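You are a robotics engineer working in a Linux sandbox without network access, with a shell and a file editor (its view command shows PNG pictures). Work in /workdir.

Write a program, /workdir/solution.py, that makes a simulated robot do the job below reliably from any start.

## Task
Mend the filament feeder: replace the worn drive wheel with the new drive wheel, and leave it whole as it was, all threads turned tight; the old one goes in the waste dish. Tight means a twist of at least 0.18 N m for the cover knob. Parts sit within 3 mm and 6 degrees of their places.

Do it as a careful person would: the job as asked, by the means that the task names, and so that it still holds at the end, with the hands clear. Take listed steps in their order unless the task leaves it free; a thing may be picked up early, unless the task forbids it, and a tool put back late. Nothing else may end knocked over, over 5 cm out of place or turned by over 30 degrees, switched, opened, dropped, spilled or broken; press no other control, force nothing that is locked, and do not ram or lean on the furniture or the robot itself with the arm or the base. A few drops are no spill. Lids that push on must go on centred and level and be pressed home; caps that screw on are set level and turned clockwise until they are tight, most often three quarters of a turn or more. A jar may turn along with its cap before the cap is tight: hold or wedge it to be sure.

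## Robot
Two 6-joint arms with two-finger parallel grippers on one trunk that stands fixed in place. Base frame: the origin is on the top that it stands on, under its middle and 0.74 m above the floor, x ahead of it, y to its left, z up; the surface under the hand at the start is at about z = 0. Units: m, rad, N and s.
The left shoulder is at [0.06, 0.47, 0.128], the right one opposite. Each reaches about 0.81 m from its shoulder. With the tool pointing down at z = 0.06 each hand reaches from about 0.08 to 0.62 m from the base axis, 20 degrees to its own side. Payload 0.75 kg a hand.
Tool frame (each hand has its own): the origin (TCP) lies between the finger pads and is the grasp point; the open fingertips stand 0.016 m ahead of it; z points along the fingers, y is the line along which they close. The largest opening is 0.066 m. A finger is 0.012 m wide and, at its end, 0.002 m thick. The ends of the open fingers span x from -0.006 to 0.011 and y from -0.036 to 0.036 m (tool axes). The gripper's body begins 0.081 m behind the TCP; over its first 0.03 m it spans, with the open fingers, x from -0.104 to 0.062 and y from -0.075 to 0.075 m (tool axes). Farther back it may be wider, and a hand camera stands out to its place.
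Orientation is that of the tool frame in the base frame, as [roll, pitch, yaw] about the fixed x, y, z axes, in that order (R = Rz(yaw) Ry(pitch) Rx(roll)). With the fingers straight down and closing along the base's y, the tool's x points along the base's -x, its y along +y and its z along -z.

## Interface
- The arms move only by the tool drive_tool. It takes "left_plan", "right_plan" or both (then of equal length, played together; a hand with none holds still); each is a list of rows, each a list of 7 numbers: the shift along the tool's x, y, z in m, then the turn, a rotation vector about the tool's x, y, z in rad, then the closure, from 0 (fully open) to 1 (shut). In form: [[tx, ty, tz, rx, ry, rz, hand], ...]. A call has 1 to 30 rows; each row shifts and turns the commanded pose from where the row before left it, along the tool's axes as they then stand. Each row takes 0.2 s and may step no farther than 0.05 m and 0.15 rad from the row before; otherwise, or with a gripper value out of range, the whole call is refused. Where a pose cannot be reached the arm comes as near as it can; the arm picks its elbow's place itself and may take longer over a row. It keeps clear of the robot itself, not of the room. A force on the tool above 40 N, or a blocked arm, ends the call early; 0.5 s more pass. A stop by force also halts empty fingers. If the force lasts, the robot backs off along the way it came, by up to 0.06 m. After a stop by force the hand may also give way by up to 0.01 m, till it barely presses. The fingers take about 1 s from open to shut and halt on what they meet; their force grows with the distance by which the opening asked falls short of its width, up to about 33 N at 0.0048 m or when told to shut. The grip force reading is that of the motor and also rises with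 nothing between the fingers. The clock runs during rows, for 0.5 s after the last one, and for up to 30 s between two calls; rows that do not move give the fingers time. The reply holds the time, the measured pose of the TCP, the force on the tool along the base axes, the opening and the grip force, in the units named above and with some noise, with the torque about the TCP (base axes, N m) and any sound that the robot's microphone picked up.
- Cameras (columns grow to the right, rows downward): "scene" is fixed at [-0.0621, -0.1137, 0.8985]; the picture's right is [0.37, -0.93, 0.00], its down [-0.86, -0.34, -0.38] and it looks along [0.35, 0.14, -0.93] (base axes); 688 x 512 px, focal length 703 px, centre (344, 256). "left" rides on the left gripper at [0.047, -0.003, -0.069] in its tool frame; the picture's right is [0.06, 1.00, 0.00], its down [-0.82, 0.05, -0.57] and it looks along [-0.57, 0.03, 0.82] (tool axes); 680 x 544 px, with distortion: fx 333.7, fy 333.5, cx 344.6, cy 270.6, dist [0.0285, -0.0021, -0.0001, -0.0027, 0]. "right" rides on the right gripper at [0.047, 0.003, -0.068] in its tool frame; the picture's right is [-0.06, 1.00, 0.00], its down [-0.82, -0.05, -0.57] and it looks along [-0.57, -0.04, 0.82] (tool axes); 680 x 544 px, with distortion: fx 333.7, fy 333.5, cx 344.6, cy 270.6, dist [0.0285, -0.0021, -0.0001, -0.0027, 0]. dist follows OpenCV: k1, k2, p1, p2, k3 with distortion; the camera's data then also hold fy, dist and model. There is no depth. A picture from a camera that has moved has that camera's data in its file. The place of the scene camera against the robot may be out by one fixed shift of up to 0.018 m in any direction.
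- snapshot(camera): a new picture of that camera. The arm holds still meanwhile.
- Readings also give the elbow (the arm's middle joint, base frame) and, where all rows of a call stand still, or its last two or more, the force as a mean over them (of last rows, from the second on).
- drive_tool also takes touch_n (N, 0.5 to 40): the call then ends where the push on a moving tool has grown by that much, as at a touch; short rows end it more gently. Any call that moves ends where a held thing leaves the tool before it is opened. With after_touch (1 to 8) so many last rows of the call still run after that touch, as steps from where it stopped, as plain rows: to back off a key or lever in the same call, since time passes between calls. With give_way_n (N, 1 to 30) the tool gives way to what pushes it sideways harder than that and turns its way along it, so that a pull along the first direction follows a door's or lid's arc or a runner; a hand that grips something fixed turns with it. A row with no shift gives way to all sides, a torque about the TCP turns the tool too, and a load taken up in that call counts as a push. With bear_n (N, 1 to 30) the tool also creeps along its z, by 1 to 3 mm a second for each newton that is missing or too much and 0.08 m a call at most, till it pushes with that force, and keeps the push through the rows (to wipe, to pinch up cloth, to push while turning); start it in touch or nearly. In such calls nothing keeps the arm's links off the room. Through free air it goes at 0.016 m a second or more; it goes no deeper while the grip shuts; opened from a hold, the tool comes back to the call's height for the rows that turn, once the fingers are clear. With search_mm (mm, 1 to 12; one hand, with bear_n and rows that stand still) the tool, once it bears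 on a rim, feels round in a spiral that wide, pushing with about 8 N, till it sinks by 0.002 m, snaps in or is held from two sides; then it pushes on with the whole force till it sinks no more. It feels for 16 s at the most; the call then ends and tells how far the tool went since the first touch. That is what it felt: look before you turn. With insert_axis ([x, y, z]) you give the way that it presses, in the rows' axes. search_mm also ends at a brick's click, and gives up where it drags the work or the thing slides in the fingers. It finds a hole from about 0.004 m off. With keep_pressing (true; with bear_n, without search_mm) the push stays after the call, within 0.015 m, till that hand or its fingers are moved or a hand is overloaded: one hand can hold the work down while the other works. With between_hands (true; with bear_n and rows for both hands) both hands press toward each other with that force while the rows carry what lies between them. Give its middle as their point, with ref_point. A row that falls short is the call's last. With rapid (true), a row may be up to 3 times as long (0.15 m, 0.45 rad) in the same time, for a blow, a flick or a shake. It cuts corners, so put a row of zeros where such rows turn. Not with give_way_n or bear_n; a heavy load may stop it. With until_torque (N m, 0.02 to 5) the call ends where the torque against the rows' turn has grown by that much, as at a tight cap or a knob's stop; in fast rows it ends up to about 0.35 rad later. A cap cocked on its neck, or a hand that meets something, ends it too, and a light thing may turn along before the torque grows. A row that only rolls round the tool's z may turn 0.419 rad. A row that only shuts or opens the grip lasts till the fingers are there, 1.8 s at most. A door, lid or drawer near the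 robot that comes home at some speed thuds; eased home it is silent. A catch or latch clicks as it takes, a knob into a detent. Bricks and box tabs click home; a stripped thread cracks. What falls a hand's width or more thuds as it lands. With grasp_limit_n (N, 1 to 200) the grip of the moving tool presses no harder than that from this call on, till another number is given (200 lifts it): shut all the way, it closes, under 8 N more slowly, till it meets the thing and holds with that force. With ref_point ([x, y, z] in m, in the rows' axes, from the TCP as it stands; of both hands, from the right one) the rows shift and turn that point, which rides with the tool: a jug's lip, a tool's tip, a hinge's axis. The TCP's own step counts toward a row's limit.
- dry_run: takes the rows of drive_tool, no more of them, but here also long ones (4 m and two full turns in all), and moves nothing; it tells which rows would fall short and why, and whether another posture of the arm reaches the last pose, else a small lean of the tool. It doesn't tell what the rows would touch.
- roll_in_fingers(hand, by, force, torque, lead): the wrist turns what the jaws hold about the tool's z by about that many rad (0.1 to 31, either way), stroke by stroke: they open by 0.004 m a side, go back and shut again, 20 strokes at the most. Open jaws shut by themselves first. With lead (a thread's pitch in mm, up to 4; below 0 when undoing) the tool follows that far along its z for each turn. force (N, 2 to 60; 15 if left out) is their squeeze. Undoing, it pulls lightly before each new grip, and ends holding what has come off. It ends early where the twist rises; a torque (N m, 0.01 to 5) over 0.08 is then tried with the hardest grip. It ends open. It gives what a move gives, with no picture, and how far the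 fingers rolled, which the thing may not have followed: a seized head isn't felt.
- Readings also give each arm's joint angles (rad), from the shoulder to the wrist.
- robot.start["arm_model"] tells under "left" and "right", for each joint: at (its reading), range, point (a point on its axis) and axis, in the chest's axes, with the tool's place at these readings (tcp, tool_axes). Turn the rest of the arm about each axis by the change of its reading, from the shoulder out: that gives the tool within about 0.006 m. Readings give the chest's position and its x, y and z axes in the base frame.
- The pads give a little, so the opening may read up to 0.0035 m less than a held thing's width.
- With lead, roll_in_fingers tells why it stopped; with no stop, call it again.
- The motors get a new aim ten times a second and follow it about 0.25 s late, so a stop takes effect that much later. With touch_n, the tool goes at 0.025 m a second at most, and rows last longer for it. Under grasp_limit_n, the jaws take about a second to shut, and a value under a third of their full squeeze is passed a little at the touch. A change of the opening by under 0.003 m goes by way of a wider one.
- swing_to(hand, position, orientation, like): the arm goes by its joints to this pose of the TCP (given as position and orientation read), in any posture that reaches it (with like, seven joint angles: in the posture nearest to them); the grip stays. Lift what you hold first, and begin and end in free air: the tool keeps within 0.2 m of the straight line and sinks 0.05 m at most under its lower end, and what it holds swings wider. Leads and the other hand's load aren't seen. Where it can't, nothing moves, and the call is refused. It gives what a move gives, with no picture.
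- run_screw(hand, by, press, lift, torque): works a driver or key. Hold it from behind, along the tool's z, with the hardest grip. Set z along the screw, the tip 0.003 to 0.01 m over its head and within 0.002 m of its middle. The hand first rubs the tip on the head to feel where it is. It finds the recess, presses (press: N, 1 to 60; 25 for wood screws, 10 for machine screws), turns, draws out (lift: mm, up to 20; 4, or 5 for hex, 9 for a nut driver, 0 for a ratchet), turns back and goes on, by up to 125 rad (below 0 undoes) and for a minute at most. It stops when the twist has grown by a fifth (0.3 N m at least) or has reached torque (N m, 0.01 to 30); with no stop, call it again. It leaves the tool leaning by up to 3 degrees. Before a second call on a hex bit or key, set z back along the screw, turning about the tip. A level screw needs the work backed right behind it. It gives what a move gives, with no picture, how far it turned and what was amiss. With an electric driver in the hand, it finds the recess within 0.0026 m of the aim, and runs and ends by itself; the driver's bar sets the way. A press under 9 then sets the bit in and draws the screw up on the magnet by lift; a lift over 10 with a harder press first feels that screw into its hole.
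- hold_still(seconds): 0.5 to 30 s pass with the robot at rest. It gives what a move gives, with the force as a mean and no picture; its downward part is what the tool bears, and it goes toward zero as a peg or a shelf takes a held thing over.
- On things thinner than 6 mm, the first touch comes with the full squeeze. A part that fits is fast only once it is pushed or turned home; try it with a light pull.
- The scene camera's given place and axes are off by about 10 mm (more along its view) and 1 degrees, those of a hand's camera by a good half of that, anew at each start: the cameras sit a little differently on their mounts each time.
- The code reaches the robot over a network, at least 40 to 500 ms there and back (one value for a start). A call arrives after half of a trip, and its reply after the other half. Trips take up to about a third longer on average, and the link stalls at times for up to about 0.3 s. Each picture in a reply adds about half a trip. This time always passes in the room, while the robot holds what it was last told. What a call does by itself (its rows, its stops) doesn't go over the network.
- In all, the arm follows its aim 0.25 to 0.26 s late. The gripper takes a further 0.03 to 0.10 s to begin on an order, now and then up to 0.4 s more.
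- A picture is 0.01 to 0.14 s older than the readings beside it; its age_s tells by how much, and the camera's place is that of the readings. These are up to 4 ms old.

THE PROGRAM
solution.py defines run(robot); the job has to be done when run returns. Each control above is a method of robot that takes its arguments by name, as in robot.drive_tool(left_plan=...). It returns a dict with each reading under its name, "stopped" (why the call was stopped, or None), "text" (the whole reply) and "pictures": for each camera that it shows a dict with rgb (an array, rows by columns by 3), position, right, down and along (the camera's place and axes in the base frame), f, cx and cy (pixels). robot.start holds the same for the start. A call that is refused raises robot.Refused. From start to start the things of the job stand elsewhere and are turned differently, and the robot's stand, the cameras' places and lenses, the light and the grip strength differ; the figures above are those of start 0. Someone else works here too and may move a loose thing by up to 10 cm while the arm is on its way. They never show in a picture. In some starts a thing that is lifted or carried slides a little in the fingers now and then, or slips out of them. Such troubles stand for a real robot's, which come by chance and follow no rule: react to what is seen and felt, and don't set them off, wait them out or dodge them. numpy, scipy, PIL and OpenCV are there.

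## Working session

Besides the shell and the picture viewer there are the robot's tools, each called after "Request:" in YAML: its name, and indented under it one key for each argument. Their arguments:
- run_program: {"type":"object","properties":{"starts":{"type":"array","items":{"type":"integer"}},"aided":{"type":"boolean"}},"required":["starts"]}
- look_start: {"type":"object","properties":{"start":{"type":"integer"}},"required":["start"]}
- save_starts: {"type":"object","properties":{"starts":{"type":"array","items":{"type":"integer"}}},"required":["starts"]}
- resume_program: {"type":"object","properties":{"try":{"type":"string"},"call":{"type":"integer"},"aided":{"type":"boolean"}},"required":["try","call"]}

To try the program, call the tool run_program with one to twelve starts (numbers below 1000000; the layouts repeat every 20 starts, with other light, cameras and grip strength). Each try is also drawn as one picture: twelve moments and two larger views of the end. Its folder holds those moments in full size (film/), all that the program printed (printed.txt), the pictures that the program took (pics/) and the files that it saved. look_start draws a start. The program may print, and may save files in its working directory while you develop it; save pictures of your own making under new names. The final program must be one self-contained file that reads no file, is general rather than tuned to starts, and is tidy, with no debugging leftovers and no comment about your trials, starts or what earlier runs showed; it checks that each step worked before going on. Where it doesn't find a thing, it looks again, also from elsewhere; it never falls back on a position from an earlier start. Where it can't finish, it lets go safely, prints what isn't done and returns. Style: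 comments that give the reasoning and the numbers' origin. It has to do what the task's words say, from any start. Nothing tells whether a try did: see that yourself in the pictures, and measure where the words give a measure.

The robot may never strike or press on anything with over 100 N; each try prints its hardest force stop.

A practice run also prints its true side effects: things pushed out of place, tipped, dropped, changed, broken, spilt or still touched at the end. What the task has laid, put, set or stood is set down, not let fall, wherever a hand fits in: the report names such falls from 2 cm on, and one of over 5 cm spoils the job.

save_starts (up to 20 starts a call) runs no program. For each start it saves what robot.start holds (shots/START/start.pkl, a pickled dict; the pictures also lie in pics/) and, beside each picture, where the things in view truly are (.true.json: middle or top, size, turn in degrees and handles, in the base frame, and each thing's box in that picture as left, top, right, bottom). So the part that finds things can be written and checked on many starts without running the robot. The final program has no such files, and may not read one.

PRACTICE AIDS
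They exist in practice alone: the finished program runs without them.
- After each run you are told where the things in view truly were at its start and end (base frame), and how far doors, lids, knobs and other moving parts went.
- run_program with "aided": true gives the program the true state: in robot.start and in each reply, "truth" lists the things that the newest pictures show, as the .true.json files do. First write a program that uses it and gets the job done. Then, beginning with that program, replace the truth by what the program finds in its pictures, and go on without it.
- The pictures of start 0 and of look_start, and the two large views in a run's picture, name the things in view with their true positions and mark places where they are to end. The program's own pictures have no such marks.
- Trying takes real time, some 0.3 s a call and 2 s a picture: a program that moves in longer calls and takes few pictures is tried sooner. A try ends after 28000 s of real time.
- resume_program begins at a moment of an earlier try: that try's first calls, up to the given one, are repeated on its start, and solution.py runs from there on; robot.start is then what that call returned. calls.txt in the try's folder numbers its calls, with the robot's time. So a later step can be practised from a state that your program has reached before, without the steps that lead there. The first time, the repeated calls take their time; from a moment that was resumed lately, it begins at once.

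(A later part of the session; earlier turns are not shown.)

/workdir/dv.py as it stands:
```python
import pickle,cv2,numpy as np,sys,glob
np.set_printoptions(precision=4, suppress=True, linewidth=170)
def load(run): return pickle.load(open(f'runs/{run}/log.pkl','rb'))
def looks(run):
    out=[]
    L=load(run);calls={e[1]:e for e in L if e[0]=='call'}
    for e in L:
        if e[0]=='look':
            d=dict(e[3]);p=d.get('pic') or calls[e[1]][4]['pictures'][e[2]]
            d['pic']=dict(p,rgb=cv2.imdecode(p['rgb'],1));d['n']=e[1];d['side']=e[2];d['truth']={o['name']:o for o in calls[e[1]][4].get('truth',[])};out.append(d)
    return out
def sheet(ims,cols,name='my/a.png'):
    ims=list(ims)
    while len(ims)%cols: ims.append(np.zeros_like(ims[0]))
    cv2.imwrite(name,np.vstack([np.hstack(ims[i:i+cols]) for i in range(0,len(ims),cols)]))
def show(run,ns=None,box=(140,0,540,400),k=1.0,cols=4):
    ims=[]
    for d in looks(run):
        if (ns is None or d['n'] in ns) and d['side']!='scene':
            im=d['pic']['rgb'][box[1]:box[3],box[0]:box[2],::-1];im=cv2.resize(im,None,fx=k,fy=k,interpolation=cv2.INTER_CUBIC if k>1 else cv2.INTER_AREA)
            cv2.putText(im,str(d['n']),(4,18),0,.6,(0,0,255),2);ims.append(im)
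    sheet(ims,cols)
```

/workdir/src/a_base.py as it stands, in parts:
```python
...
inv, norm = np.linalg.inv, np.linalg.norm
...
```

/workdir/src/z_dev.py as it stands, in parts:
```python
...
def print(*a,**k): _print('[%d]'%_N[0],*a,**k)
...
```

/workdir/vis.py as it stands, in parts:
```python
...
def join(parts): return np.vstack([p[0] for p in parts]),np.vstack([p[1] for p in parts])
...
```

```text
truly, at the end (base frame, m): filament feeder middle [0.229, -0.023, 0.05], turned 141.0 degrees; new drive wheel middle [0.229, -0.024, 0.068], turned -43.0 degrees; feeder cover middle [0.163, -0.21, 0.004], turned 13.0 degrees; cover knob middle [0.114, -0.12, 0.007], turned 101.0 degrees; worn drive wheel middle [0.308, -0.221, 0.012], turned 103.0 degrees; waste top [0.302, -0.22, 0.004], turned 101.0 degrees; waste dish middle [0.302, -0.22, 0.011], turned 101.0 degrees; spares dish middle [0.309, 0.177, 0.007], turned 77.0 degrees
3]   in hand new wheel 0.94 [ 0.01  0.12  0.18  0.42  0.49 -0.24]
[223]   feeder True 0.23 [ 3.95 -4.26  1.79 -0.46 -1.05  1.79]
[223]   feeder wide 0.84 [ -0.86 -12.84   4.07  -0.39   0.81   3.91]
[223]   offset [ 7.24 -8.96 42.86] [-0.05  1.34] 134.2
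[225]   in hand new wheel 0.93 [-0.15  0.08  0.14 -0.18 -0.19 -0.19]
[225]   feeder True 0.84 [-0.86  0.14 -0.93 -0.2  -0.   -0.11]
[225]   offset [ 0.07  0.79 35.49] [ 0.21 -0.39] 138.2
[227]   in hand new wheel 0.96 [-0.62  0.45  0.72 -1.39 -0.4  -0.33]
[227]   feeder False 0.79 [ 0.01 -0.41 -0.02 -0.01  0.02  0.04]
[227]   offset [-0.48  1.04 26.48] [ 1.2  -0.56] 138.7
[229]   in hand new wheel 0.93 [-0.23  0.07  0.16 -0.1  -0.4  -0.31]
[229]   feeder False 0.78 [-0.05 -0.04  0.19  0.01 -0.04 -0.08]
[229]   offset [-0.03  0.29 21.62] [ 1.02 -0.67] 139.1
[238]   in hand new wheel 0.85 [ 0.44  0.35 -0.54 -1.94  0.47  0.05]
[238]   feeder False 0.81 [-0.02 -0.45 -0.1  -0.04 -0.06  0.31]
[238]   offset [-1.14 -0.63  1.46] [3.95 0.3 ] 138.6
[242]   feeder False 0.83 [ 0.38  0.72 -0.05  0.06 -0.04 -0.29]
[242]   seated new wheel 0.89 [-0.07 -0.74  1.86] [-0.2   0.08] 0.4
[242] STEP cover on the table
[246]   sight cover 1.00 [ 3.18 -0.75 -0.38  0.53 -0.09 -0.99]
[250]   sight cover 0.97 [-2.89  1.47  0.1   0.16  0.58  1.15]
[252]   sight cover 0.96 [-1.3   0.72 -0.02  0.21  0.62  0.2 ]
[254]   sight cover 0.96 [-0.69  0.31 -0.09  0.36  0.81  0.06]
[255]   grasp miss [-0.34  0.07  0.38  0.09 -0.14  0.12]
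[257]   width 0.0513
[257] STEP cover in the hand
Traceback (most recent call last):
  File "solution.py", line 1481, in run
    try: _run(_Spy(robot))
         ~~~~^^^^^^^^^^^^^
  File "solution.py", line 1414, in run
    job.mend()
    ~~~~~~~~^^
  File "solution.py", line 1391, in mend
    self.advance(failed)
    ~~~~~~~~~~~~^^^^^^^^
  File "solution.py", line 1467, in _a
    return _advance(self,part)
  File "solution.py", line 1360, in advance
    self.fit(part)
    ~~~~~~~~^^^^^^
  File "solution.py", line 1211, in fit
    self.slip_on(part, self.heading_at_feeder(part))
    ~~~~~~~~~~~~^^^^^^^^^^^^^^^^^^^^^^^^^^^^^^^^^^^^
  File "solution.py", line 1188, in slip_on
    arm.error = part.arm_error.copy()
                ^^^^^^^^^^^^^^
AttributeError: 'Part' object has no attribute 'arm_error'

start 214: the program ran to its end; ended at 617 s after 404 calls; force stops 0; side effects: none; picture: runs/027_start214/film.png
truly, at the start (base frame, m): filament feeder middle [0.277, -0.024, 0.05], turned 58.0 degrees; new drive wheel middle [0.125, 0.089, 0.008], turned -76.0 degrees; feeder cover middle [0.278, -0.025, 0.082], turned 58.0 degrees; cover knob middle [0.295, -0.035, 0.092], turned 58.0 degrees; worn drive wheel middle [0.277, -0.024, 0.068], turned 58.0 degrees; waste top [0.321, -0.25, 0.004], turned 93.0 degrees; waste dish middle [0.321, -0.25, 0.011], turned 93.0 degrees; spares dish middle [0.273, 0.245, 0.007], turned 113.0 degrees
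truly, at the end (base frame, m): filament feeder middle [0.287, -0.028, 0.05], turned 62.0 degrees; new drive wheel middle [0.287, -0.028, 0.068], turned -25.0 degrees; feeder cover middle [0.287, -0.029, 0.082], turned 62.0 degrees; cover knob middle [0.305, -0.038, 0.092], turned -116.0 degrees; worn drive wheel middle [0.326, -0.245, 0.012], turned -57.0 degrees; waste top [0.323, -0.248, 0.004], turned 93.0 degrees; waste dish middle [0.323, -0.248, 0.011], turned 93.0 degrees; spares dish middle [0.273, 0.245, 0.007], turned 113.0 degrees
4.86] [-0.53  0.39] 1.0
[338]   centred [-0.25  0.72  0.    0.35 -0.55  0.76]
[343]   feeder False 0.92 [ 2.07 -0.25  0.24  0.07 -0.07  0.73]
[343]   seated knob 1.00 [-0.16 -0.62  4.36] [-0.46  0.32] 0.5
[344]   centred [-0.94  0.64  1.37  0.25 -0.42  0.3 ]
[349]   feeder False 0.97 [ 0.69  0.33 -0.06  0.06 -0.07  0.68]
[349]   seated knob 1.00 [-0.32 -0.66  3.77] [-0.39  0.27] -0.1
[350]   centred [ 0.67  0.28  0.92  0.14 -0.41  0.18]
[355]   feeder False 0.95 [ 0.17 -0.01 -0.2   0.07 -0.06  0.19]
[355]   seated knob 0.99 [-0.33 -0.63  3.29] [-0.42  0.33] 0.5
[355]   centred [-0.44 -0.97  0.7  -0.13 -0.32 -0.61]
[360]   feeder False 0.96 [ 0.48 -0.38  0.12  0.06 -0.05 -0.64]
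[360]   seated knob 0.98 [-0.3  -0.63  2.79] [-0.36  0.38] 0.4
[360]   centred [-0.43 -0.89  0.88 -0.36 -0.28  0.1 ]
[365]   feeder False 0.96 [ 0.19  0.27  0.13  0.06 -0.1  -0.33]
[365]   seated knob 0.98 [-0.31 -0.68  2.27] [-0.45  0.3 ] 0.2
[365]   centred [-0.52 -0.26  1.26 -0.25 -0.29  0.67]
[370]   feeder False 0.96 [ 0.12 -0.73 -0.11  0.05 -0.1  -0.02]
[370]   seated knob 1.00 [-0.29 -0.72  1.78] [-0.44  0.34] 0.2
[370]   centred [-0.79 -0.05  1.67 -0.36 -0.28  0.75]
[375]   feeder False 0.97 [ 0.73 -0.22  0.29  0.06 -0.08 -0.09]
[375]   seated knob 1.00 [-0.36 -0.64  1.2 ] [-0.56  0.27] 0.8
[375]   centred [-0.78  0.29  2.05 -0.25 -0.29 -0.01]
[380]   feeder False 0.94 [ 0.79  0.26 -0.15  0.05 -0.06  0.11]
[380]   seated knob 1.00 [-0.38 -0.68  0.78] [-0.45  0.37] 0.8
[381]   centred [ 0.7   0.36  1.52  0.25 -0.06  0.56]
[383]    > stopped in row 9 (right hand): the torque grew by the amount asked; the commanded pose is now the measured one
[386]   feeder False 0.94 [ 0.04  0.3  -0.31  0.01 -0.01  0.33]
[386]   seated knob 1.00 [-0.61 -0.8   0.89] [-0.53  0.32] 23.9
[388]   centred [-0.28 -0.13 -1.07  0.09  0.1  -0.04]
[390]   pressed [2.2, 3.2, 17.5] -0.06 0.0253
[391]   final False 15.1 0.33 [0.1, 0.2, 15.5]
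[394]   feeder False 0.90 [ 1.49  0.03  0.03  0.03 -0.06  0.68]
[394]   seated knob 0.98 [-0.62 -0.72  0.75] [-0.47  0.27] 12.4
[394]   turned 11.5
[395]   centred [ 0.12  0.58  1.43  0.24 -0.18 -1.79]
[397]   pressed [2.4, 3.1, 19.0] -0.02 0.0253
[398]    > stopped in row 7 (right hand): the torque grew by the amount asked; the commanded pose is now the measured one
[398]   final True 7.4 -0.01 [-4.8, -7.6, -6.7]
[402]   feeder False 0.91 [ 0.06 -0.3   0.12  0.06 -0.    0.29]
[402]   seated knob 0.99 [-0.43 -0.63  0.68] [-0.42  0.17] 9.4
[402]   turned 3.0
[404] Done.

start 215: the program ran to its end; ended at 617 s after 444 calls; force stops 2, the hardest at 48 N; side effects: none; picture: runs/027_start215/film.png
truly, at the start (base frame, m): filament feeder middle [0.251, -0.042, 0.05], turned 101.0 degrees; new drive wheel middle [0.356, -0.071, 0.008], turned 40.0 degrees; feeder cover middle [0.252, -0.042, 0.082], turned 101.0 degrees; cover knob middle [0.271, -0.038, 0.092], turned 101.0 degrees; worn drive wheel middle [0.251, -0.042, 0.068], turned 101.0 degrees; waste top [0.294, -0.251, 0.004], turned 82.0 degrees; spares dish middle [0.332, 0.169, 0.007], turned 103.0 degrees; waste dish middle [0.294, -0.251, 0.011], turned 82.0 degrees
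truly, at the end (base frame, m): filament feeder middle [0.258, -0.049, 0.05], turned 106.0 degrees; new drive wheel middle [0.258, -0.049, 0.068], turned -12.0 degrees; feeder cover middle [0.259, -0.048, 0.082], turned 106.0 degrees; cover knob middle [0.277, -0.043, 0.092], turned -102.0 degrees; worn drive wheel middle [0.293, -0.244, 0.012], turned 81.0 degrees; waste top [0.294, -0.249, 0.004], turned 82.0 degrees; waste dish middle [0.294, -0.249, 0.011], turned 82.0 degrees; spares dish middle [0.332, 0.169, 0.007], turned 103.0 degrees
[417]   seated knob 0.98 [-0.59  0.1   0.55] [-0.48 -0.05] 7.5
[418]    > stops so far: 2, the hardest at 48 N
[418]   centred [ 0.83  0.76 -1.76 -0.41 -0.01  0.34]
[419]    > stops so far: 2, the hardest at 48 N
[420]    > stops so far: 2, the hardest at 48 N
[421]    > stops so far: 2, the hardest at 48 N
[422]    > stops so far: 2, the hardest at 48 N
[423]   feeder False 0.81 [ 0.94  0.11  0.09 -0.11  0.05  0.97]
[423]   seated knob 1.00 [-0.57  0.11  0.02] [-0.52 -0.04] 6.4
[424]    > stops so far: 2, the hardest at 48 N
[425]    > stops so far: 2, the hardest at 48 N
[425]   centred [-0.9   0.16 -0.33 -0.12 -0.21  0.49]
[426]    > stops so far: 2, the hardest at 48 N
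[427]    > stops so far: 2, the hardest at 48 N
[427]    > stopped in row 3 (right hand): the torque grew by the amount asked; the commanded pose is now the measured one
[428]    > stops so far: 2, the hardest at 48 N
[429]   feeder False 0.80 [-0.31 -0.02  0.22 -0.    0.05 -0.  ]
[429]   seated knob 0.99 [-0.44  0.16 -0.22] [-0.59  0.12] 29.3
[429]   centred [-0.77 -0.02 -0.81 -0.2  -0.19  0.98]
[430]    > stops so far: 2, the hardest at 48 N
[431]    > stops so far: 2, the hardest at 48 N
[431]   pressed [1.4, 3.8, 20.5] -0.15 0.0252
[432]    > stops so far: 2, the hardest at 48 N
[432]    > stopped in row 13 (right hand): the torque grew by the amount asked; the commanded pose is now the measured one
[432]   final True 14.5 -0.08 [-4.0, -6.0, 0.4]
[433]    > stops so far: 2, the hardest at 48 N
[434]    > stops so far: 2, the hardest at 48 N
[435]    > stops so far: 2, the hardest at 48 N
[436]   feeder False 0.81 [-0.14 -0.3  -0.26 -0.15  0.08 -0.12]
[436]   seated knob 1.00 [-0.69  0.04  0.18] [-0.46 -0.22] 15.8
[436]   turned 13.5
[436]   centred [-0.15 -0.11 -1.25 -0.02 -0.64  0.47]
[437]    > stops so far: 2, the hardest at 48 N
[438]    > stops so far: 2, the hardest at 48 N
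[438]   pressed [-0.5, 0.8, 22.4] -0.07 0.0255
[439]    > stops so far: 2, the hardest at 48 N
[439]    > stopped in row 7 (right hand): the torque grew by the amount asked; the commanded pose is now the measured one
[439]   final True 6.5 -0.04 [-2.0, -5.1, 0.8]
[440]    > stops so far: 2, the hardest at 48 N
[441]    > stops so far: 2, the hardest at 48 N
[442]   feeder False 0.82 [ 0.28  0.2   0.18 -0.09  0.08  0.39]
[442]   seated knob 0.97 [-0.64  0.1   0.06] [-0.52 -0.06] 15.3
[442]   turned 0.5
[443]    > stops so far: 2, the hardest at 48 N
[444]    > stops so far: 2, the hardest at 48 N
[444] Done.

start 216: the program ran to its end; ended at 920 s after 674 calls; force stops 0; side effects: none; picture: runs/027_start216/film.png
truly, at the start (base frame, m): filament feeder middle [0.229, -0.051, 0.05], turned 39.0 degrees; new drive wheel middle [0.339, 0.189, 0.008], turned 176.0 degrees; feeder cover middle [0.23, -0.052, 0.082], turned 39.0 degrees; cover knob middle [0.242, -0.067, 0.092], turned 39.0 degrees; worn drive wheel middle [0.229, -0.051, 0.068], turned 39.0 degrees; waste top [0.25, -0.217, 0.004], turned 67.0 degrees; waste dish middle [0.25, -0.217, 0.011], turned 67.0 degrees; spares dish middle [0.231, 0.167, 0.007], turned 61.0 degrees
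truly, at the end (base frame, m): filament feeder middle [0.23, -0.052, 0.05], turned 40.0 degrees; new drive wheel middle [0.23, -0.052, 0.068], turned -63.0 degrees; feeder cover middle [0.231, -0.053, 0.082], turned 40.0 degrees; cover knob middle [0.043, -0.082, 0.007], turned 8.0 degrees; worn drive wheel middle [0.253, -0.216, 0.012], turned -112.0 degrees; waste top [0.25, -0.216, 0.004], turned 67.0 degrees; waste dish middle [0.25, -0.216, 0.011], turned 67.0 degrees; spares dish middle [0.231, 0.167, 0.007], turned 61.0 degrees; cloth tray middle [0.062, -0.725, 0.013], turned 90.0 degrees
2  0.77  0.74 -0.14  0.08  0.11]
[624]    > right hand out of reach, approached as far as the arm can: row 1 (row 1: the arm would meet the robot's body; short by 0.02 m and 0.0 rad)
[625]   sight knob 1.00 [ 0.03 -0.22 -0.36 -0.25 -0.04 -0.01]
[626]    > right hand out of reach, approached as far as the arm can: row 1 (row 1: the arm would meet the robot's body; short by 0.014 m and 0.0 rad)
[627]   sight knob 0.99 [ 0.09  0.05 -0.13 -0.13 -0.15 -0.01]
[628]    > right hand out of reach, approached as far as the arm can: row 1 (row 1: the arm would meet the robot's body; short by 0.018 m and 0.0 rad)
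[628]   grasp miss [-0.69  1.23 35.48 -0.19  0.03 -0.18]
[630] TROUBLE: the fingers missed the knob
[632] STEP knob on the table
[637]   sight knob 0.98 [  1.98  -0.74  -0.03   0.06   0.03 -35.86]
[643]   sight knob 1.00 [-1.94  0.52  0.05 -0.11 -0.07  0.11]
[644]    > right hand out of reach, approached as far as the arm can: row 1 (row 1: the arm would meet the robot's body; short by 0.012 m and 0.0 rad)
[645]   sight knob 1.00 [-0.01  0.39 -0.02 -0.07  0.03 -0.  ]
[646]    > right hand out of reach, approached as far as the arm can: row 1 (row 1: the arm would meet the robot's body; short by 0.012 m and 0.0 rad)
[647]   sight knob 0.98 [-0.06  0.03  0.03 -0.12  0.01 -0.02]
[648]    > right hand out of reach, approached as far as the arm can: row 1 (row 1: the arm would meet the robot's body; short by 0.015 m and 0.0 rad)
[648]   grasp miss [ 0.84 -0.53 30.54 -0.15 -0.36  0.01]
[650] TROUBLE: the fingers missed the knob
[652] STEP knob on the table
[657]   sight knob 0.98 [ 1.53 -1.28  0.3   0.09  0.05 35.68]
[663]   sight knob 1.00 [-1.37  1.22  0.15 -0.26 -0.1   0.07]
[664]    > right hand out of reach, approached as far as the arm can: row 1 (row 1: the arm would meet the robot's body; short by 0.012 m and 0.0 rad)
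[665]   sight knob 0.97 [-0.34 -0.35 -0.26 -0.14  0.01 -0.05]
[666]    > right hand out of reach, approached as far as the arm can: row 1 (row 1: the arm would meet the robot's body; short by 0.023 m and 0.0 rad)
[667]   sight knob 0.99 [ 0.23 -0.01 -0.26 -0.16 -0.17  0.09]
[668]    > right hand out of reach, approached as far as the arm can: row 1 (row 1: the arm would meet the robot's body; short by 0.014 m and 0.0 rad)
[668]   grasp miss [ 1.93  1.08 28.52  0.03  0.09 -0.2 ]
[670] TROUBLE: the fingers missed the knob
[670] Giving up: too many steps have failed.
[674] Not done: the knob is not on the feeder; the knob has not been tightened.

start 217: the program ran to its end; ended at 678 s after 480 calls; force stops 0; side effects: none; picture: runs/027_start217/film.png
truly, at the start (base frame, m): filament feeder middle [0.136, -0.071, 0.05], turned 72.0 degrees; new drive wheel middle [0.137, 0.093, 0.008], turned 44.0 degrees; feeder cover middle [0.137, -0.072, 0.082], turned 72.0 degrees; cover knob middle [0.155, -0.078, 0.092], turned 72.0 degrees; waste top [0.258, -0.227, 0.004], turned 103.0 degrees; spares dish middle [0.259, 0.185, 0.007], turned 118.0 degrees; waste dish middle [0.258, -0.227, 0.011], turned 103.0 degrees
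truly, at the end (base frame, m): filament feeder middle [0.146, -0.067, 0.05], turned 62.0 degrees; new drive wheel middle [0.146, -0.067, 0.068], turned -89.0 degrees; feeder cover middle [0.147, -0.067, 0.082], turned 62.0 degrees; cover knob middle [0.165, -0.076, 0.092], turned 73.0 degrees; worn drive wheel middle [0.259, -0.235, 0.012], turned 115.0 degrees; waste top [0.262, -0.23, 0.004], turned 103.0 degrees; waste dish middle [0.262, -0.23, 0.011], turned 103.0 degrees; spares dish middle [0.259, 0.185, 0.007], turned 118.0 degrees; cloth tray middle [0.012, -0.775, 0.013], turned 90.0 degrees
84] [-0.28  0.05] 12.6
[405]   centred [-0.09 -1.13  0.74 -0.31  0.07  0.27]
[410]   feeder False 0.90 [ 0.13 -0.63 -0.09 -0.01  0.04 -0.44]
[410]   seated knob 0.99 [-0.72 -0.41  3.38] [-0.44 -0.01] 15.1
[411]   centred [0.36 0.54 0.89 0.03 0.19 0.42]
[416]   feeder False 0.88 [ 0.28  0.17 -0.26  0.01  0.04  0.01]
[416]   seated knob 0.94 [-0.74 -0.41  2.9 ] [-0.37 -0.07] 19.2
[419]   centred [ 0.52  0.78  0.73  0.25  0.04 -0.03]
[424]   feeder False 0.94 [ 1.5   0.36 -0.03  0.09  0.11  1.4 ]
[424]   seated knob 0.98 [-0.38 -0.7   2.54] [-0.54 -0.14] 22.1
[426]   centred [ 1.11  0.36 -1.59 -0.25  0.27  0.14]
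[431]   feeder False 0.88 [-0.25  0.03 -0.09  0.1   0.11 -0.15]
[431]   seated knob 0.96 [-0.39 -0.79  2.11] [-0.34 -0.13] 21.8
[433]   centred [-0.09 -0.27  0.03 -0.17  0.39  0.05]
[438]   feeder False 0.93 [ 0.8   0.44 -0.25  0.09  0.1   0.36]
[438]   seated knob 0.99 [-0.28 -0.82  1.71] [-0.48  0.18] 20.6
[441]   centred [ 0.03 -0.09 -3.02 -0.63 -0.02  0.05]
[446]   feeder False 0.93 [-1.36  0.1   0.38  0.04 -0.11  0.49]
[446]   seated knob 1.00 [-0.27 -0.94  1.16] [-0.41  0.15] 19.9
[449]   centred [-0.3   0.41  1.34  0.18 -0.19  0.03]
[451]    > stopped in row 3 (right hand): the torque grew by the amount asked; the commanded pose is now the measured one
[454]   feeder False 0.25 [-3.03  1.46  1.95 -0.01 -0.   -4.77]
[454]   feeder wide 0.96 [  0.67   4.51   0.07   0.12  -0.02 -15.11]
[454]   seated knob 1.00 [-0.17 -0.74  0.82] [-0.59  0.  ] 4.0
[454]   centred [ 0.04  0.75  2.11  0.3  -0.28  1.5 ]
[456]   pressed [-1.1, -2.1, 18.4] -0.02 0.0255
[457]   final False 15.7 0.24 [-1.0, -1.7, 21.4]
[460]   feeder False 0.95 [ 0.82  0.52 -0.03  0.06  0.03  0.38]
[460]   seated knob 0.98 [-0.33 -0.89  0.91] [-0.33 -0.12] 29.3
[460]   turned 10.7
[462]   centred [ 0.21  0.81  1.66  0.31 -0.13  0.08]
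[464]   pressed [0.3, -1.2, 22.1] 0.06 0.0252
[465]    > stopped in row 13 (right hand): the torque grew by the amount asked; the commanded pose is now the measured one
[465]   final True 14.8 -0.01 [1.1, 2.8, 1.7]
[469]   feeder False 0.90 [ 1.11  0.62  0.15  0.07 -0.05  1.43]
[469]   seated knob 0.97 [-0.22 -0.63  0.67] [-0.44 -0.16] 18.9
[469]   turned 10.4
[472]   centred [ 0.03  0.34 -1.75 -0.25 -0.05  0.53]
[474]   pressed [0.2, 0.1, 19.9] 0.02 0.0258
[475]   final True 15.7 0.4 [1.9, 2.2, 20.4]
[478]   feeder False 0.92 [ 0.17  0.13 -0.19  0.11 -0.04  0.32]
[478]   seated knob 1.00 [-0.25 -0.79  0.74] [-0.26 -0.01] 18.1
[478]   turned 0.8
[480] Done.

start 219: the program ran to its end; ended at 691 s after 494 calls; force stops 0; side effects: none; picture: runs/027_start219/film.png
truly, at the start (base frame, m): filament feeder middle [0.367, -0.028, 0.05], turned 122.0 degrees; new drive wheel middle [0.289, 0.228, 0.014], turned -78.0 degrees; feeder cover middle [0.368, -0.028, 0.082], turned 122.0 degrees; cover knob middle [0.385, -0.017, 0.092], turned 122.0 degrees; worn drive wheel middle [0.367, -0.028, 0.068], turned 122.0 degrees; waste top [0.3, -0.206, 0.004], turned 82.0 degrees; spares dish middle [0.3, 0.188, 0.007], turned 64.0 degrees; waste dish middle [0.3, -0.206, 0.011], turned 82.0 degrees
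truly, at the end (base frame, m): filament feeder middle [0.362, -0.028, 0.05], turned 130.0 degrees; new drive wheel middle [0.362, -0.028, 0.068], turned -34.0 degrees; feeder cover middle [0.363, -0.026, 0.082], turned 130.0 degrees; cover knob middle [0.378, -0.015, 0.092], turned -106.0 degrees; worn drive wheel middle [0.3, -0.203, 0.012], turned 149.0 degrees; waste top [0.3, -0.206, 0.004], turned 82.0 degrees; waste dish middle [0.3, -0.206, 0.011], turned 82.0 degrees; spares dish middle [0.3, 0.188, 0.007], turned 64.0 degrees
0.01 -0.06  0.1   0.09]
[436]   seated knob 1.00 [-0.17  0.66  2.56] [-0.55  0.19] 14.2
[436]   centred [ 0.05  0.63 -0.67  0.1  -0.05  0.77]
[441]   feeder False 0.70 [ 0.28  0.28 -0.06 -0.04  0.14  0.34]
[441]   seated knob 0.99 [-0.17  0.56  2.07] [-0.51  0.26] 14.4
[441]   centred [ 0.24  0.51 -0.51  0.14 -0.21 -0.02]
[446]   feeder False 0.71 [-0.29 -0.29 -0.02 -0.03  0.11 -0.03]
[446]   seated knob 0.99 [-0.14  0.63  1.57] [-0.59  0.11] 14.4
[446]   centred [ 0.56  0.47  2.31 -0.06 -0.09  0.08]
[451]   feeder False 0.68 [ 0.83 -0.   -0.07 -0.07  0.08  0.85]
[451]   seated knob 0.97 [-0.16  0.53  1.05] [-0.54  0.29] 14.5
[451]   centred [-0.88 -0.16  0.39 -0.1  -0.06 -0.78]
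[456]   feeder False 0.71 [ 0.22  0.02 -0.19 -0.07  0.09 -0.06]
[456]   seated knob 1.00 [-0.11  0.49  0.54] [-0.5   0.28] 14.2
[456]   centred [-0.15  0.43 -0.4  -0.26 -0.1  -0.58]
[461]   feeder False 0.71 [-0.53 -0.08  0.15 -0.01  0.17  0.13]
[461]   seated knob 0.99 [-0.1   0.47  0.05] [-0.66  0.24] 13.6
[461]   centred [-0.54 -0.34 -1.96 -0.4   0.12  0.08]
[466]   feeder False 0.69 [ 0.07 -0.61 -0.03 -0.1   0.07 -0.58]
[466]   seated knob 0.99 [-0.1   0.53 -0.51] [-0.71  0.35] 14.5
[466]   centred [-0.46  1.07  1.23 -0.06 -0.09 -0.57]
[468]    > stopped in row 3 (right hand): the torque grew by the amount asked; the commanded pose is now the measured one
[470]   feeder False 0.68 [-0.33 -0.3   0.06 -0.09  0.11  0.02]
[470]   seated knob 0.99 [-0.07  0.49 -0.5 ] [-0.72  0.34] 11.0
[470]   centred [-0.69  0.12  0.76 -0.49  0.02  0.44]
[472]   pressed [5.7, 8.7, 15.1] -0.16 0.025
[473]   final True 15.1 0.37 [-8.4, -12.0, 0.6]
[476]   feeder False 0.66 [-0.35  0.13 -0.53 -0.04  0.05 -0.04]
[476]   seated knob 0.98 [-0.46  0.6   0.08] [-0.4   0.17] 32.2
[476]   turned 14.7
[476]   centred [-0.13 -0.35 -0.39 -0.07 -0.66 -0.76]
[478]   pressed [8.3, 10.9, 15.5] 0.26 0.0253
[479]   final True 16.4 0.51 [3.5, 1.7, 11.5]
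[483]   feeder False 0.70 [-0.09 -0.46  0.68  0.07  0.16 -0.65]
[483]   seated knob 0.99 [ 0.06  0.47 -0.48] [-0.63  0.15] 23.6
[483]   turned 8.6
[486]   centred [ 0.06  0.18  1.19  0.05 -0.02 -0.13]
[488]   pressed [1.6, 2.6, 8.7] -0.05 0.0253
[489]    > stopped in row 7 (right hand): the torque grew by the amount asked; the commanded pose is now the measured one
[489]   final True 7.4 -0.07 [-2.8, -4.5, -0.1]
[492]   feeder False 0.71 [-0.29  0.25  0.07  0.06  0.19  0.04]
[492]   seated knob 1.00 [ 0.06  0.52 -0.52] [-0.66  0.25] 23.3
[492]   turned 0.3
[494] Done.
```

```bash
cd /workdir && for r in runs/027_*; do echo "== $r"; grep -E "TROUBLE|STEP|left the|slid|stopped in row.*(force|block)" $r/printed.txt | grep -v "stops so far" | sed -e 's/STEP //' -e 's/ on the feeder/:F/' -e 's/ in the hand/:H/' -e 's/ on the table/:T/' | cut -c1-110 | head -40 | tr '\n' ' '; echo; done
```

```text
== runs/027_start201
[13] knob:F [139] knob:H [155] cover:F [173] cover:H [189] worn wheel:F [207] worn wheel:H [225] new wheel:T [234] TROUBLE: the new wheel is not where it was [239] new wheel:T [247] TROUBLE: the new wheel is not where it was [249] new wheel:T [254] new wheel:T [268] new wheel:H [296] cover:T [311] cover:H [336] knob:T [352] knob:H 
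== runs/027_start204
[14] knob:F [110] knob:H [126] cover:F [146] cover:H [161] worn wheel:F [180] worn wheel:H [199] new wheel:T [213] new wheel:H [236] cover:T [252] cover:H [276] knob:T [283] TROUBLE: the knob is not where it was [285] knob:T [303] knob:H 
== runs/027_start205
[22] knob:F [121] knob:H [139] cover:F [153] TROUBLE: the feeder is not where it was [156] cover:H [171] worn wheel:F [189] worn wheel:H [209] new wheel:T [223] new wheel:H [245] cover:T [259] cover:H 
== runs/027_start206
[21] knob:F [121] knob:H [137] cover:F [155] cover:H [171] worn wheel:F [189] worn wheel:H [207] new wheel:T [222] new wheel:H [237] new wheel:T [253] new wheel:H [273] cover:T [287] cover:H [311] knob:T [318] TROUBLE: the knob is not where it was [320] knob:T [338] knob:H 
== runs/027_start208
[14] knob:F [180] knob:H [197] cover:F [213] TROUBLE: the feeder is not where it was [218] cover:H [234] worn wheel:F [255] worn wheel:H [276] new wheel:T [291] new wheel:H [316] cover:T [323] TROUBLE: the cover is not where it was [325] cover:T [343] cover:H 
== runs/027_start209
[17] knob:F [113] knob:H [129] cover:F [147] cover:H [164] worn wheel:F [182] worn wheel:H [200] new wheel:T [214] new wheel:H [236] cover:T [250] cover:H [274] knob:T [288] knob:H 
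== runs/027_start212
[13] knob:F [114] knob:H [130] cover:F [144] TROUBLE: the feeder is not where it was [151] cover:H [167] worn wheel:F [185] worn wheel:H [204] new wheel:T [219] new wheel:H [242] cover:T [257] cover:H 
== runs/027_start214
[21] knob:F [117] knob:H [133] cover:F [151] cover:H [167] worn wheel:F [185] worn wheel:H [203] new wheel:T [219] new wheel:H [244] cover:T [259] cover:H [282] knob:T [296] knob:H 
== runs/027_start215
[13] knob:F [119] knob:H [136] cover:F [154] cover:H [166]    > stopped in row 2 (right hand): the force on the tool passed its limit at 44 N (the readings are fro [166] TROUBLE: the right arm stopped: stopped in row 2 (right hand): the force on the tool passed its limit at [169] cover:H [180]    > stopped in row 2 (right hand): the force on the tool passed its limit at 48 N (the readings are fro [180] TROUBLE: the right arm stopped: stopped in row 2 (right hand): the force on the tool passed its limit at [183] cover:H [198] worn wheel:F [216] worn wheel:H [233] new wheel:T [247] new wheel:H [271] cover:T [285] cover:H [313] knob:T [329] knob:H 
== runs/027_start216
[21] knob:F [110] knob:H [126] cover:F [144] cover:H [160] worn wheel:F [178] worn wheel:H [197] new wheel:T [212] new wheel:H [237] cover:T [252] cover:H [283] knob:T [292] TROUBLE: the knob is not where it was [294] knob:T [310] TROUBLE: the fingers missed the knob [312] knob:T [330] TROUBLE: the fingers missed the knob [332] knob:T [350] TROUBLE: the fingers missed the knob [352] knob:T [370] TROUBLE: the fingers missed the knob [372] knob:T [390] TROUBLE: the fingers missed the knob [392] knob:T [410] TROUBLE: the fingers missed the knob [412] knob:T [430] TROUBLE: the fingers missed the knob [432] knob:T [450] TROUBLE: the fingers missed the knob [452] knob:T [470]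 TROUBLE: the fingers missed the knob [472] knob:T [490] TROUBLE: the fingers missed the knob [492] knob:T [510] TROUBLE: the fingers missed the knob [512] knob:T [530] TROUBLE: the fingers missed the knob [532] knob:T [550] TROUBLE: the fingers missed the knob [552] knob:T [570] TROUBLE: the fingers missed the knob 
== runs/027_start217
[21] knob:F [128] knob:H [144] cover:F [162] cover:H [178] worn wheel:F [196] worn wheel:H [216] new wheel:T [231] new wheel:H [244] new wheel:T [253] TROUBLE: the new wheel is not where it was [255] new wheel:T [273] new wheel:H [297] cover:T [311] cover:H [334] knob:T [348] knob:H 
== runs/027_start219
[21] knob:F [135] knob:H [151] cover:F [169] cover:H [185] worn wheel:F [203] worn wheel:H [221] new wheel:T [236] new wheel:H [252] new wheel:T [268] new wheel:H [324] cover:T [338] cover:H [360] knob:T [374] knob:H 
```

```bash
cd /workdir && cat > ev.py <<'E'
"""events: true jumps of things between truth reports, per run"""
import sys,glob,numpy as np
from dv import load
for r in sorted(sum((glob.glob('runs/'+a+'*') for a in sys.argv[1:]),[])):
    L=load(r[5:]);last={};out=[]
    for e in L:
        if e[0]=='call':
            o=e[4]
            for t in o.get('truth',[]) or []:
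                n=t['name'];c=np.array(t.get('centre',t.get('middle',[0,0,0])))
                if n in last and n!='waste' and 'cloth' not in n:
                    d=c-last[n][0]
                    tool=min(np.linalg.norm(np.array(o.get(s+'_position',[9,9,9]))-c) for s in('left','right')) if 'left_position' in o else 9
                    if np.linalg.norm(d[:2])>.012 and c[2]<.055 and last[n][0][2]<.055 and abs(d[2])<.008: out.append(f"  {n} calls {last[n][1]}->{e[1]} {last[n][0]}->{c} yaw {last[n][2]}->{t.get('yaw')}")
                last[n]=(c,e[1],t.get('yaw'))
            if o.get('stopped') and 'torque' not in o['stopped']: out.append(f"  call {e[1]} {o['stopped'][:120]}")
    print(r);print('\n'.join(out))
E
python3 ev.py 027
```

```text
runs/027_start201

runs/027_start204
  cover knob calls 281->282 [0.242 0.148 0.007]->[0.309 0.146 0.007] yaw 39.0->39.0
  cover knob calls 283->284 [0.312 0.145 0.007]->[0.34  0.144 0.007] yaw 39.0->33.0
runs/027_start205

runs/027_start206
  call 268 stopped in row 6 (right hand): it sank and bears again, or is held from two sides; the commanded pose is now the measure
  cover knob calls 316->317 [ 0.217 -0.138  0.007]->[ 0.171 -0.18   0.007] yaw -134.0->-134.0
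  cover knob calls 317->318 [ 0.171 -0.18   0.007]->[ 0.157 -0.193  0.007] yaw -134.0->-134.0
runs/027_start208
  feeder cover calls 321->322 [ 0.28  -0.103  0.004]->[ 0.254 -0.144  0.004] yaw 55.0->55.0
  feeder cover calls 322->323 [ 0.254 -0.144  0.004]->[ 0.236 -0.173  0.004] yaw 55.0->55.0
runs/027_start209

runs/027_start212

runs/027_start214

runs/027_start215
  call 166 stopped in row 2 (right hand): the force on the tool passed its limit at 44 N (the readings are from after the stop); th
  call 180 stopped in row 2 (right hand): the force on the tool passed its limit at 48 N (the readings are from after the stop); th
runs/027_start216
  call 232 stopped in row 6 (left hand): it sank and bears again, or is held from two sides; the commanded pose is now the measured
  cover knob calls 290->291 [ 0.104 -0.121  0.007]->[ 0.073 -0.102  0.007] yaw 5.0->7.0
  cover knob calls 291->292 [ 0.073 -0.102  0.007]->[ 0.055 -0.09   0.007] yaw 7.0->9.0
  cover knob calls 292->293 [ 0.055 -0.09   0.007]->[ 0.043 -0.082  0.007] yaw 9.0->8.0
runs/027_start217
  new drive wheel calls 251->252 [ 0.257 -0.007  0.008]->[ 0.295 -0.041  0.008] yaw -20.0->-18.0
  new drive wheel calls 253->254 [ 0.302 -0.047  0.008]->[ 0.331 -0.073  0.008] yaw -18.0->-16.0
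runs/027_start219
  call 284 stopped in row 6 (right hand): it sank and bears again, or is held from two sides; the commanded pose is now the measure
  call 300 stopped in row 6 (right hand): it sank and bears again, or is held from two sides; the commanded pose is now the measure
```

```bash
cd /workdir && p(){ awk -v a=$2 -v b=$3 '{n=$1;gsub(/[\[\]]/,"",n); if(n+0>=a&&n+0<=b)print}' runs/027_start$1/printed.txt | grep -v "stops so far" | cut -c1-260; }; echo 201; p 201 225 268; echo 205; p 205 146 157; echo 208; p 208 207 218; echo 212; p 212 138 151; echo 215; p 215 154 198
```

```text
201
[225]   sight worn wheel 0.99 [-0.55 -0.04  2.97 -0.16 -0.05  0.37]
[225] STEP new wheel on the table
[228]   sight new wheel 0.79 [ 7.59 -8.17 -0.06  0.03 -0.04 -0.09]
[234]   sight new wheel 0.37 [ 20.78 -23.83   0.12   0.08   0.02  -0.03]
[234] TROUBLE: the new wheel is not where it was
[239]   seated new wheel 0.45 [ 0.22 -0.09  0.33] [-0.11 -0.27] -1.3
[239] STEP new wheel on the table
[241]   sight new wheel 0.83 [-1.68  0.2   0.03  0.07 -0.09 -0.36]
[247]   sight new wheel 0.42 [ 24.29 -26.52  -0.15   0.    -0.02  -0.06]
[247] TROUBLE: the new wheel is not where it was
[249] STEP new wheel on the table
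[254]   sight new wheel 0.95 [ 82.53 130.7    0.26  -0.03   0.04 -66.66]
[254] STEP new wheel on the table
[257]   sight new wheel 0.98 [-4.15  9.53 -0.24  0.15 -0.07 91.35]
[261]   sight new wheel 0.99 [-0.74 -1.14  3.25  0.12  0.26  1.16]
[263]   sight new wheel 0.99 [ 0.44 -0.63  0.38  0.15  0.04  0.51]
[265]   sight new wheel 0.95 [ 0.09  0.07 -0.49  0.08  0.06 -0.23]
[266]   grasp miss [-0.2  -0.3   0.37  0.09 -0.15 -0.4 ]
[268]   width 0.0165
[268] STEP new wheel in the hand
205
[146]   feeder True 0.89 [ 0.07 -0.16  0.39  0.11 -0.03 -0.03]
[148]   feeder False 0.87 [-0.25 -0.03 -0.07 -0.01 -0.    0.07]
[149]   grasp miss [-0.34 -0.39  0.48 -0.01 -0.21 -0.2 ]
[151]   width 0.0514
[151]   offset [-0.   -0.59  0.  ] [0. 0.] 0.0
[152]   pulled [ 0.   -0.3   2.7   3.49  2.2   0.06] 0.0514 [-0.2, 1.4, -6.5]
[153]   in hand cover 0.86 [ 0.06  0.15 -0.05  0.35  0.01  0.22]
[153]   feeder False 0.61 [-0.03 -0.34 -0.14  0.01 -0.   -0.25]
[153]   feeder wide 0.61 [-0.03 -0.34 -0.14  0.01 -0.   -0.25]
[153] TROUBLE: the feeder is not where it was
[156]   in hand cover 0.90 [-0.03  0.   -0.03 -0.14  0.1  -0.03]
[156]   feeder False 0.82 [-0.15  0.15 -0.5   0.01  0.05 -0.02]
[156] STEP cover in the hand
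[157]   spot [0.33 0.12 0.  ] room 0.03705723945109037 bare 1.0
208
[208]   feeder False 0.72 [-0.18  0.1  -0.19  0.11  0.13  0.05]
[209]   grasp miss [ 0.28 -1.35  0.31  0.06  0.12 -0.37]
[211]   width 0.0515
[211]   offset [-0.   -0.42  0.  ] [-0. -0.] 0.0
[212]   pulled [ 0.3   0.2   4.8  -5.63 -0.53 -0.05] 0.0515 [-0.2, 0.1, -5.5]
[213]   in hand cover 0.81 [-0.19  0.06 -0.41 -0.1   0.54 -0.01]
[213]   feeder False 0.41 [ 0.47  1.73 -0.77  0.03 -0.04  1.56]
[213]   feeder wide 0.41 [ 0.47  1.73 -0.77  0.03 -0.04  1.56]
[213] TROUBLE: the feeder is not where it was
[218]   in hand cover 0.85 [-0.04  0.02  0.05  0.17  0.02  0.07]
[218]   feeder False 0.79 [ 1.82 -0.02  0.09 -0.01 -0.01  1.95]
[218]   feeder wide 0.79 [ 1.82 -0.02  0.09 -0.01 -0.01  1.95]
[218] STEP cover in the hand
212
[139]   feeder False 0.82 [-0.31  0.33 -0.07 -0.04 -0.01  0.06]
[140]   grasp miss [-0.07  0.48 -0.68 -0.18  0.13  0.04]
[142]   width 0.0513
[142]   offset [ 0.   -0.11 -0.  ] [0. 0.] 0.0
[143]   pulled [-0.4  -0.3   2.5   3.26  0.38  6.85] 0.0513 [0.4, 0.6, -5.7]
[144]   in hand cover 0.93 [ 0.02  0.08 -0.15 -0.42  0.28 -0.18]
[144]   feeder False 0.00 [-1.16 -1.16  0.07 -0.   -0.    0.  ]
[144]   feeder wide 0.00 [-1.16 -1.16  0.07 -0.   -0.    0.  ]
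[144] TROUBLE: the feeder is not where it was
[147]   in hand cover 0.95 [-0.01  0.03  0.01  0.13 -0.04  0.02]
[147]   feeder False 0.00 [ 1.68 -1.68  0.07  0.   -0.    0.  ]
[147]   feeder wide 0.00 [ 1.68 -1.68  0.07  0.   -0.    0.  ]
[151]   in hand cover 0.96 [ 0.12 -0.   -0.01 -0.02  0.04 -0.01]
[151]   feeder False 0.75 [-1.74 -1.39  1.    0.    0.   -3.12]
[151]   feeder wide 0.75 [-1.74 -1.39  1.    0.    0.   -3.12]
[151] STEP cover in the hand
215
[154]   in hand cover 0.96 [-0.01 -0.01  0.01 -0.07 -0.01 -0.01]
[154]   feeder False 0.94 [-0.05  0.06  0.03  0.01  0.    0.05]
[154]   offset [-1.95 -0.31 28.68] [0.03 0.25] -0.4
[154] STEP cover in the hand
[155]   spot [ 0.15 -0.22  0.  ] room 0.039067886244982065 bare 1.0
[159]   in hand cover 0.94 [ 0.02 -0.04  0.05  0.46 -0.12  0.11]
[166]    > stopped in row 2 (right hand): the force on the tool passed its limit at 44 N (the readings are from after the stop); the commanded pose is now the measured one
[166] TROUBLE: the right arm stopped: stopped in row 2 (right hand): the force on the tool passed its limit at 44 N (the readings are from after the stop); the commanded pose is now the measured one
[169]   in hand cover 0.96 [ 0.01  0.02 -0.03 -0.22 -0.27 -0.07]
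[169]   feeder False 0.88 [ 0.18 -0.08 -0.46  0.01 -0.02 -0.13]
[169] STEP cover in the hand
[170]   spot [ 0.15 -0.22  0.  ] room 0.039067886244982065 bare 1.0
[173]   in hand cover 0.95 [ 0.1  -0.02  0.    0.14 -0.07  0.08]
[180]    > stopped in row 2 (right hand): the force on the tool passed its limit at 48 N (the readings are from after the stop); the commanded pose is now the measured one
[180] TROUBLE: the right arm stopped: stopped in row 2 (right hand): the force on the tool passed its limit at 48 N (the readings are from after the stop); the commanded pose is now the measured one
[183]   in hand cover 0.97 [-0.02  0.03 -0.08 -0.11 -0.43 -0.03]
[183]   feeder False 0.81 [-0.03 -0.23 -0.19  0.02 -0.03 -0.03]
[183] STEP cover in the hand
[184]   spot [ 0.15 -0.22  0.  ] room 0.039067886244982065 bare 1.0
[187]   in hand cover 0.92 [ 0.06 -0.03  0.03  0.15 -0.04  0.07]
[194]   set down True [ 0.15 -0.22  0.  ]
[198]   sight cover 0.99 [-0.27 -0.33  0.77 -0.5  -0.98  0.33]
[198] STEP worn wheel on the feeder
```

```bash
cd /workdir && python3 - <<'E'
from dv import *
ims=[]
for r,ns in (('201',(230,231,232,233,234,243,244,245,246,247)),('205',(151,153)),('208',(213,)),('212',(144,)),('215',(158,159,160,161,162,176,177))):
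    for d in looks('027_start'+r):
        if d['n'] in ns:
            im=d['pic']['rgb'][:,:,::-1];im=cv2.resize(im,None,fx=.72,fy=.72,interpolation=cv2.INTER_AREA);cv2.putText(im,r+' '+str(d['n']),(4,18),0,.6,(0,0,255),2);ims.append(im)
sheet(ims,4)
E
```

```text
(no output)
```

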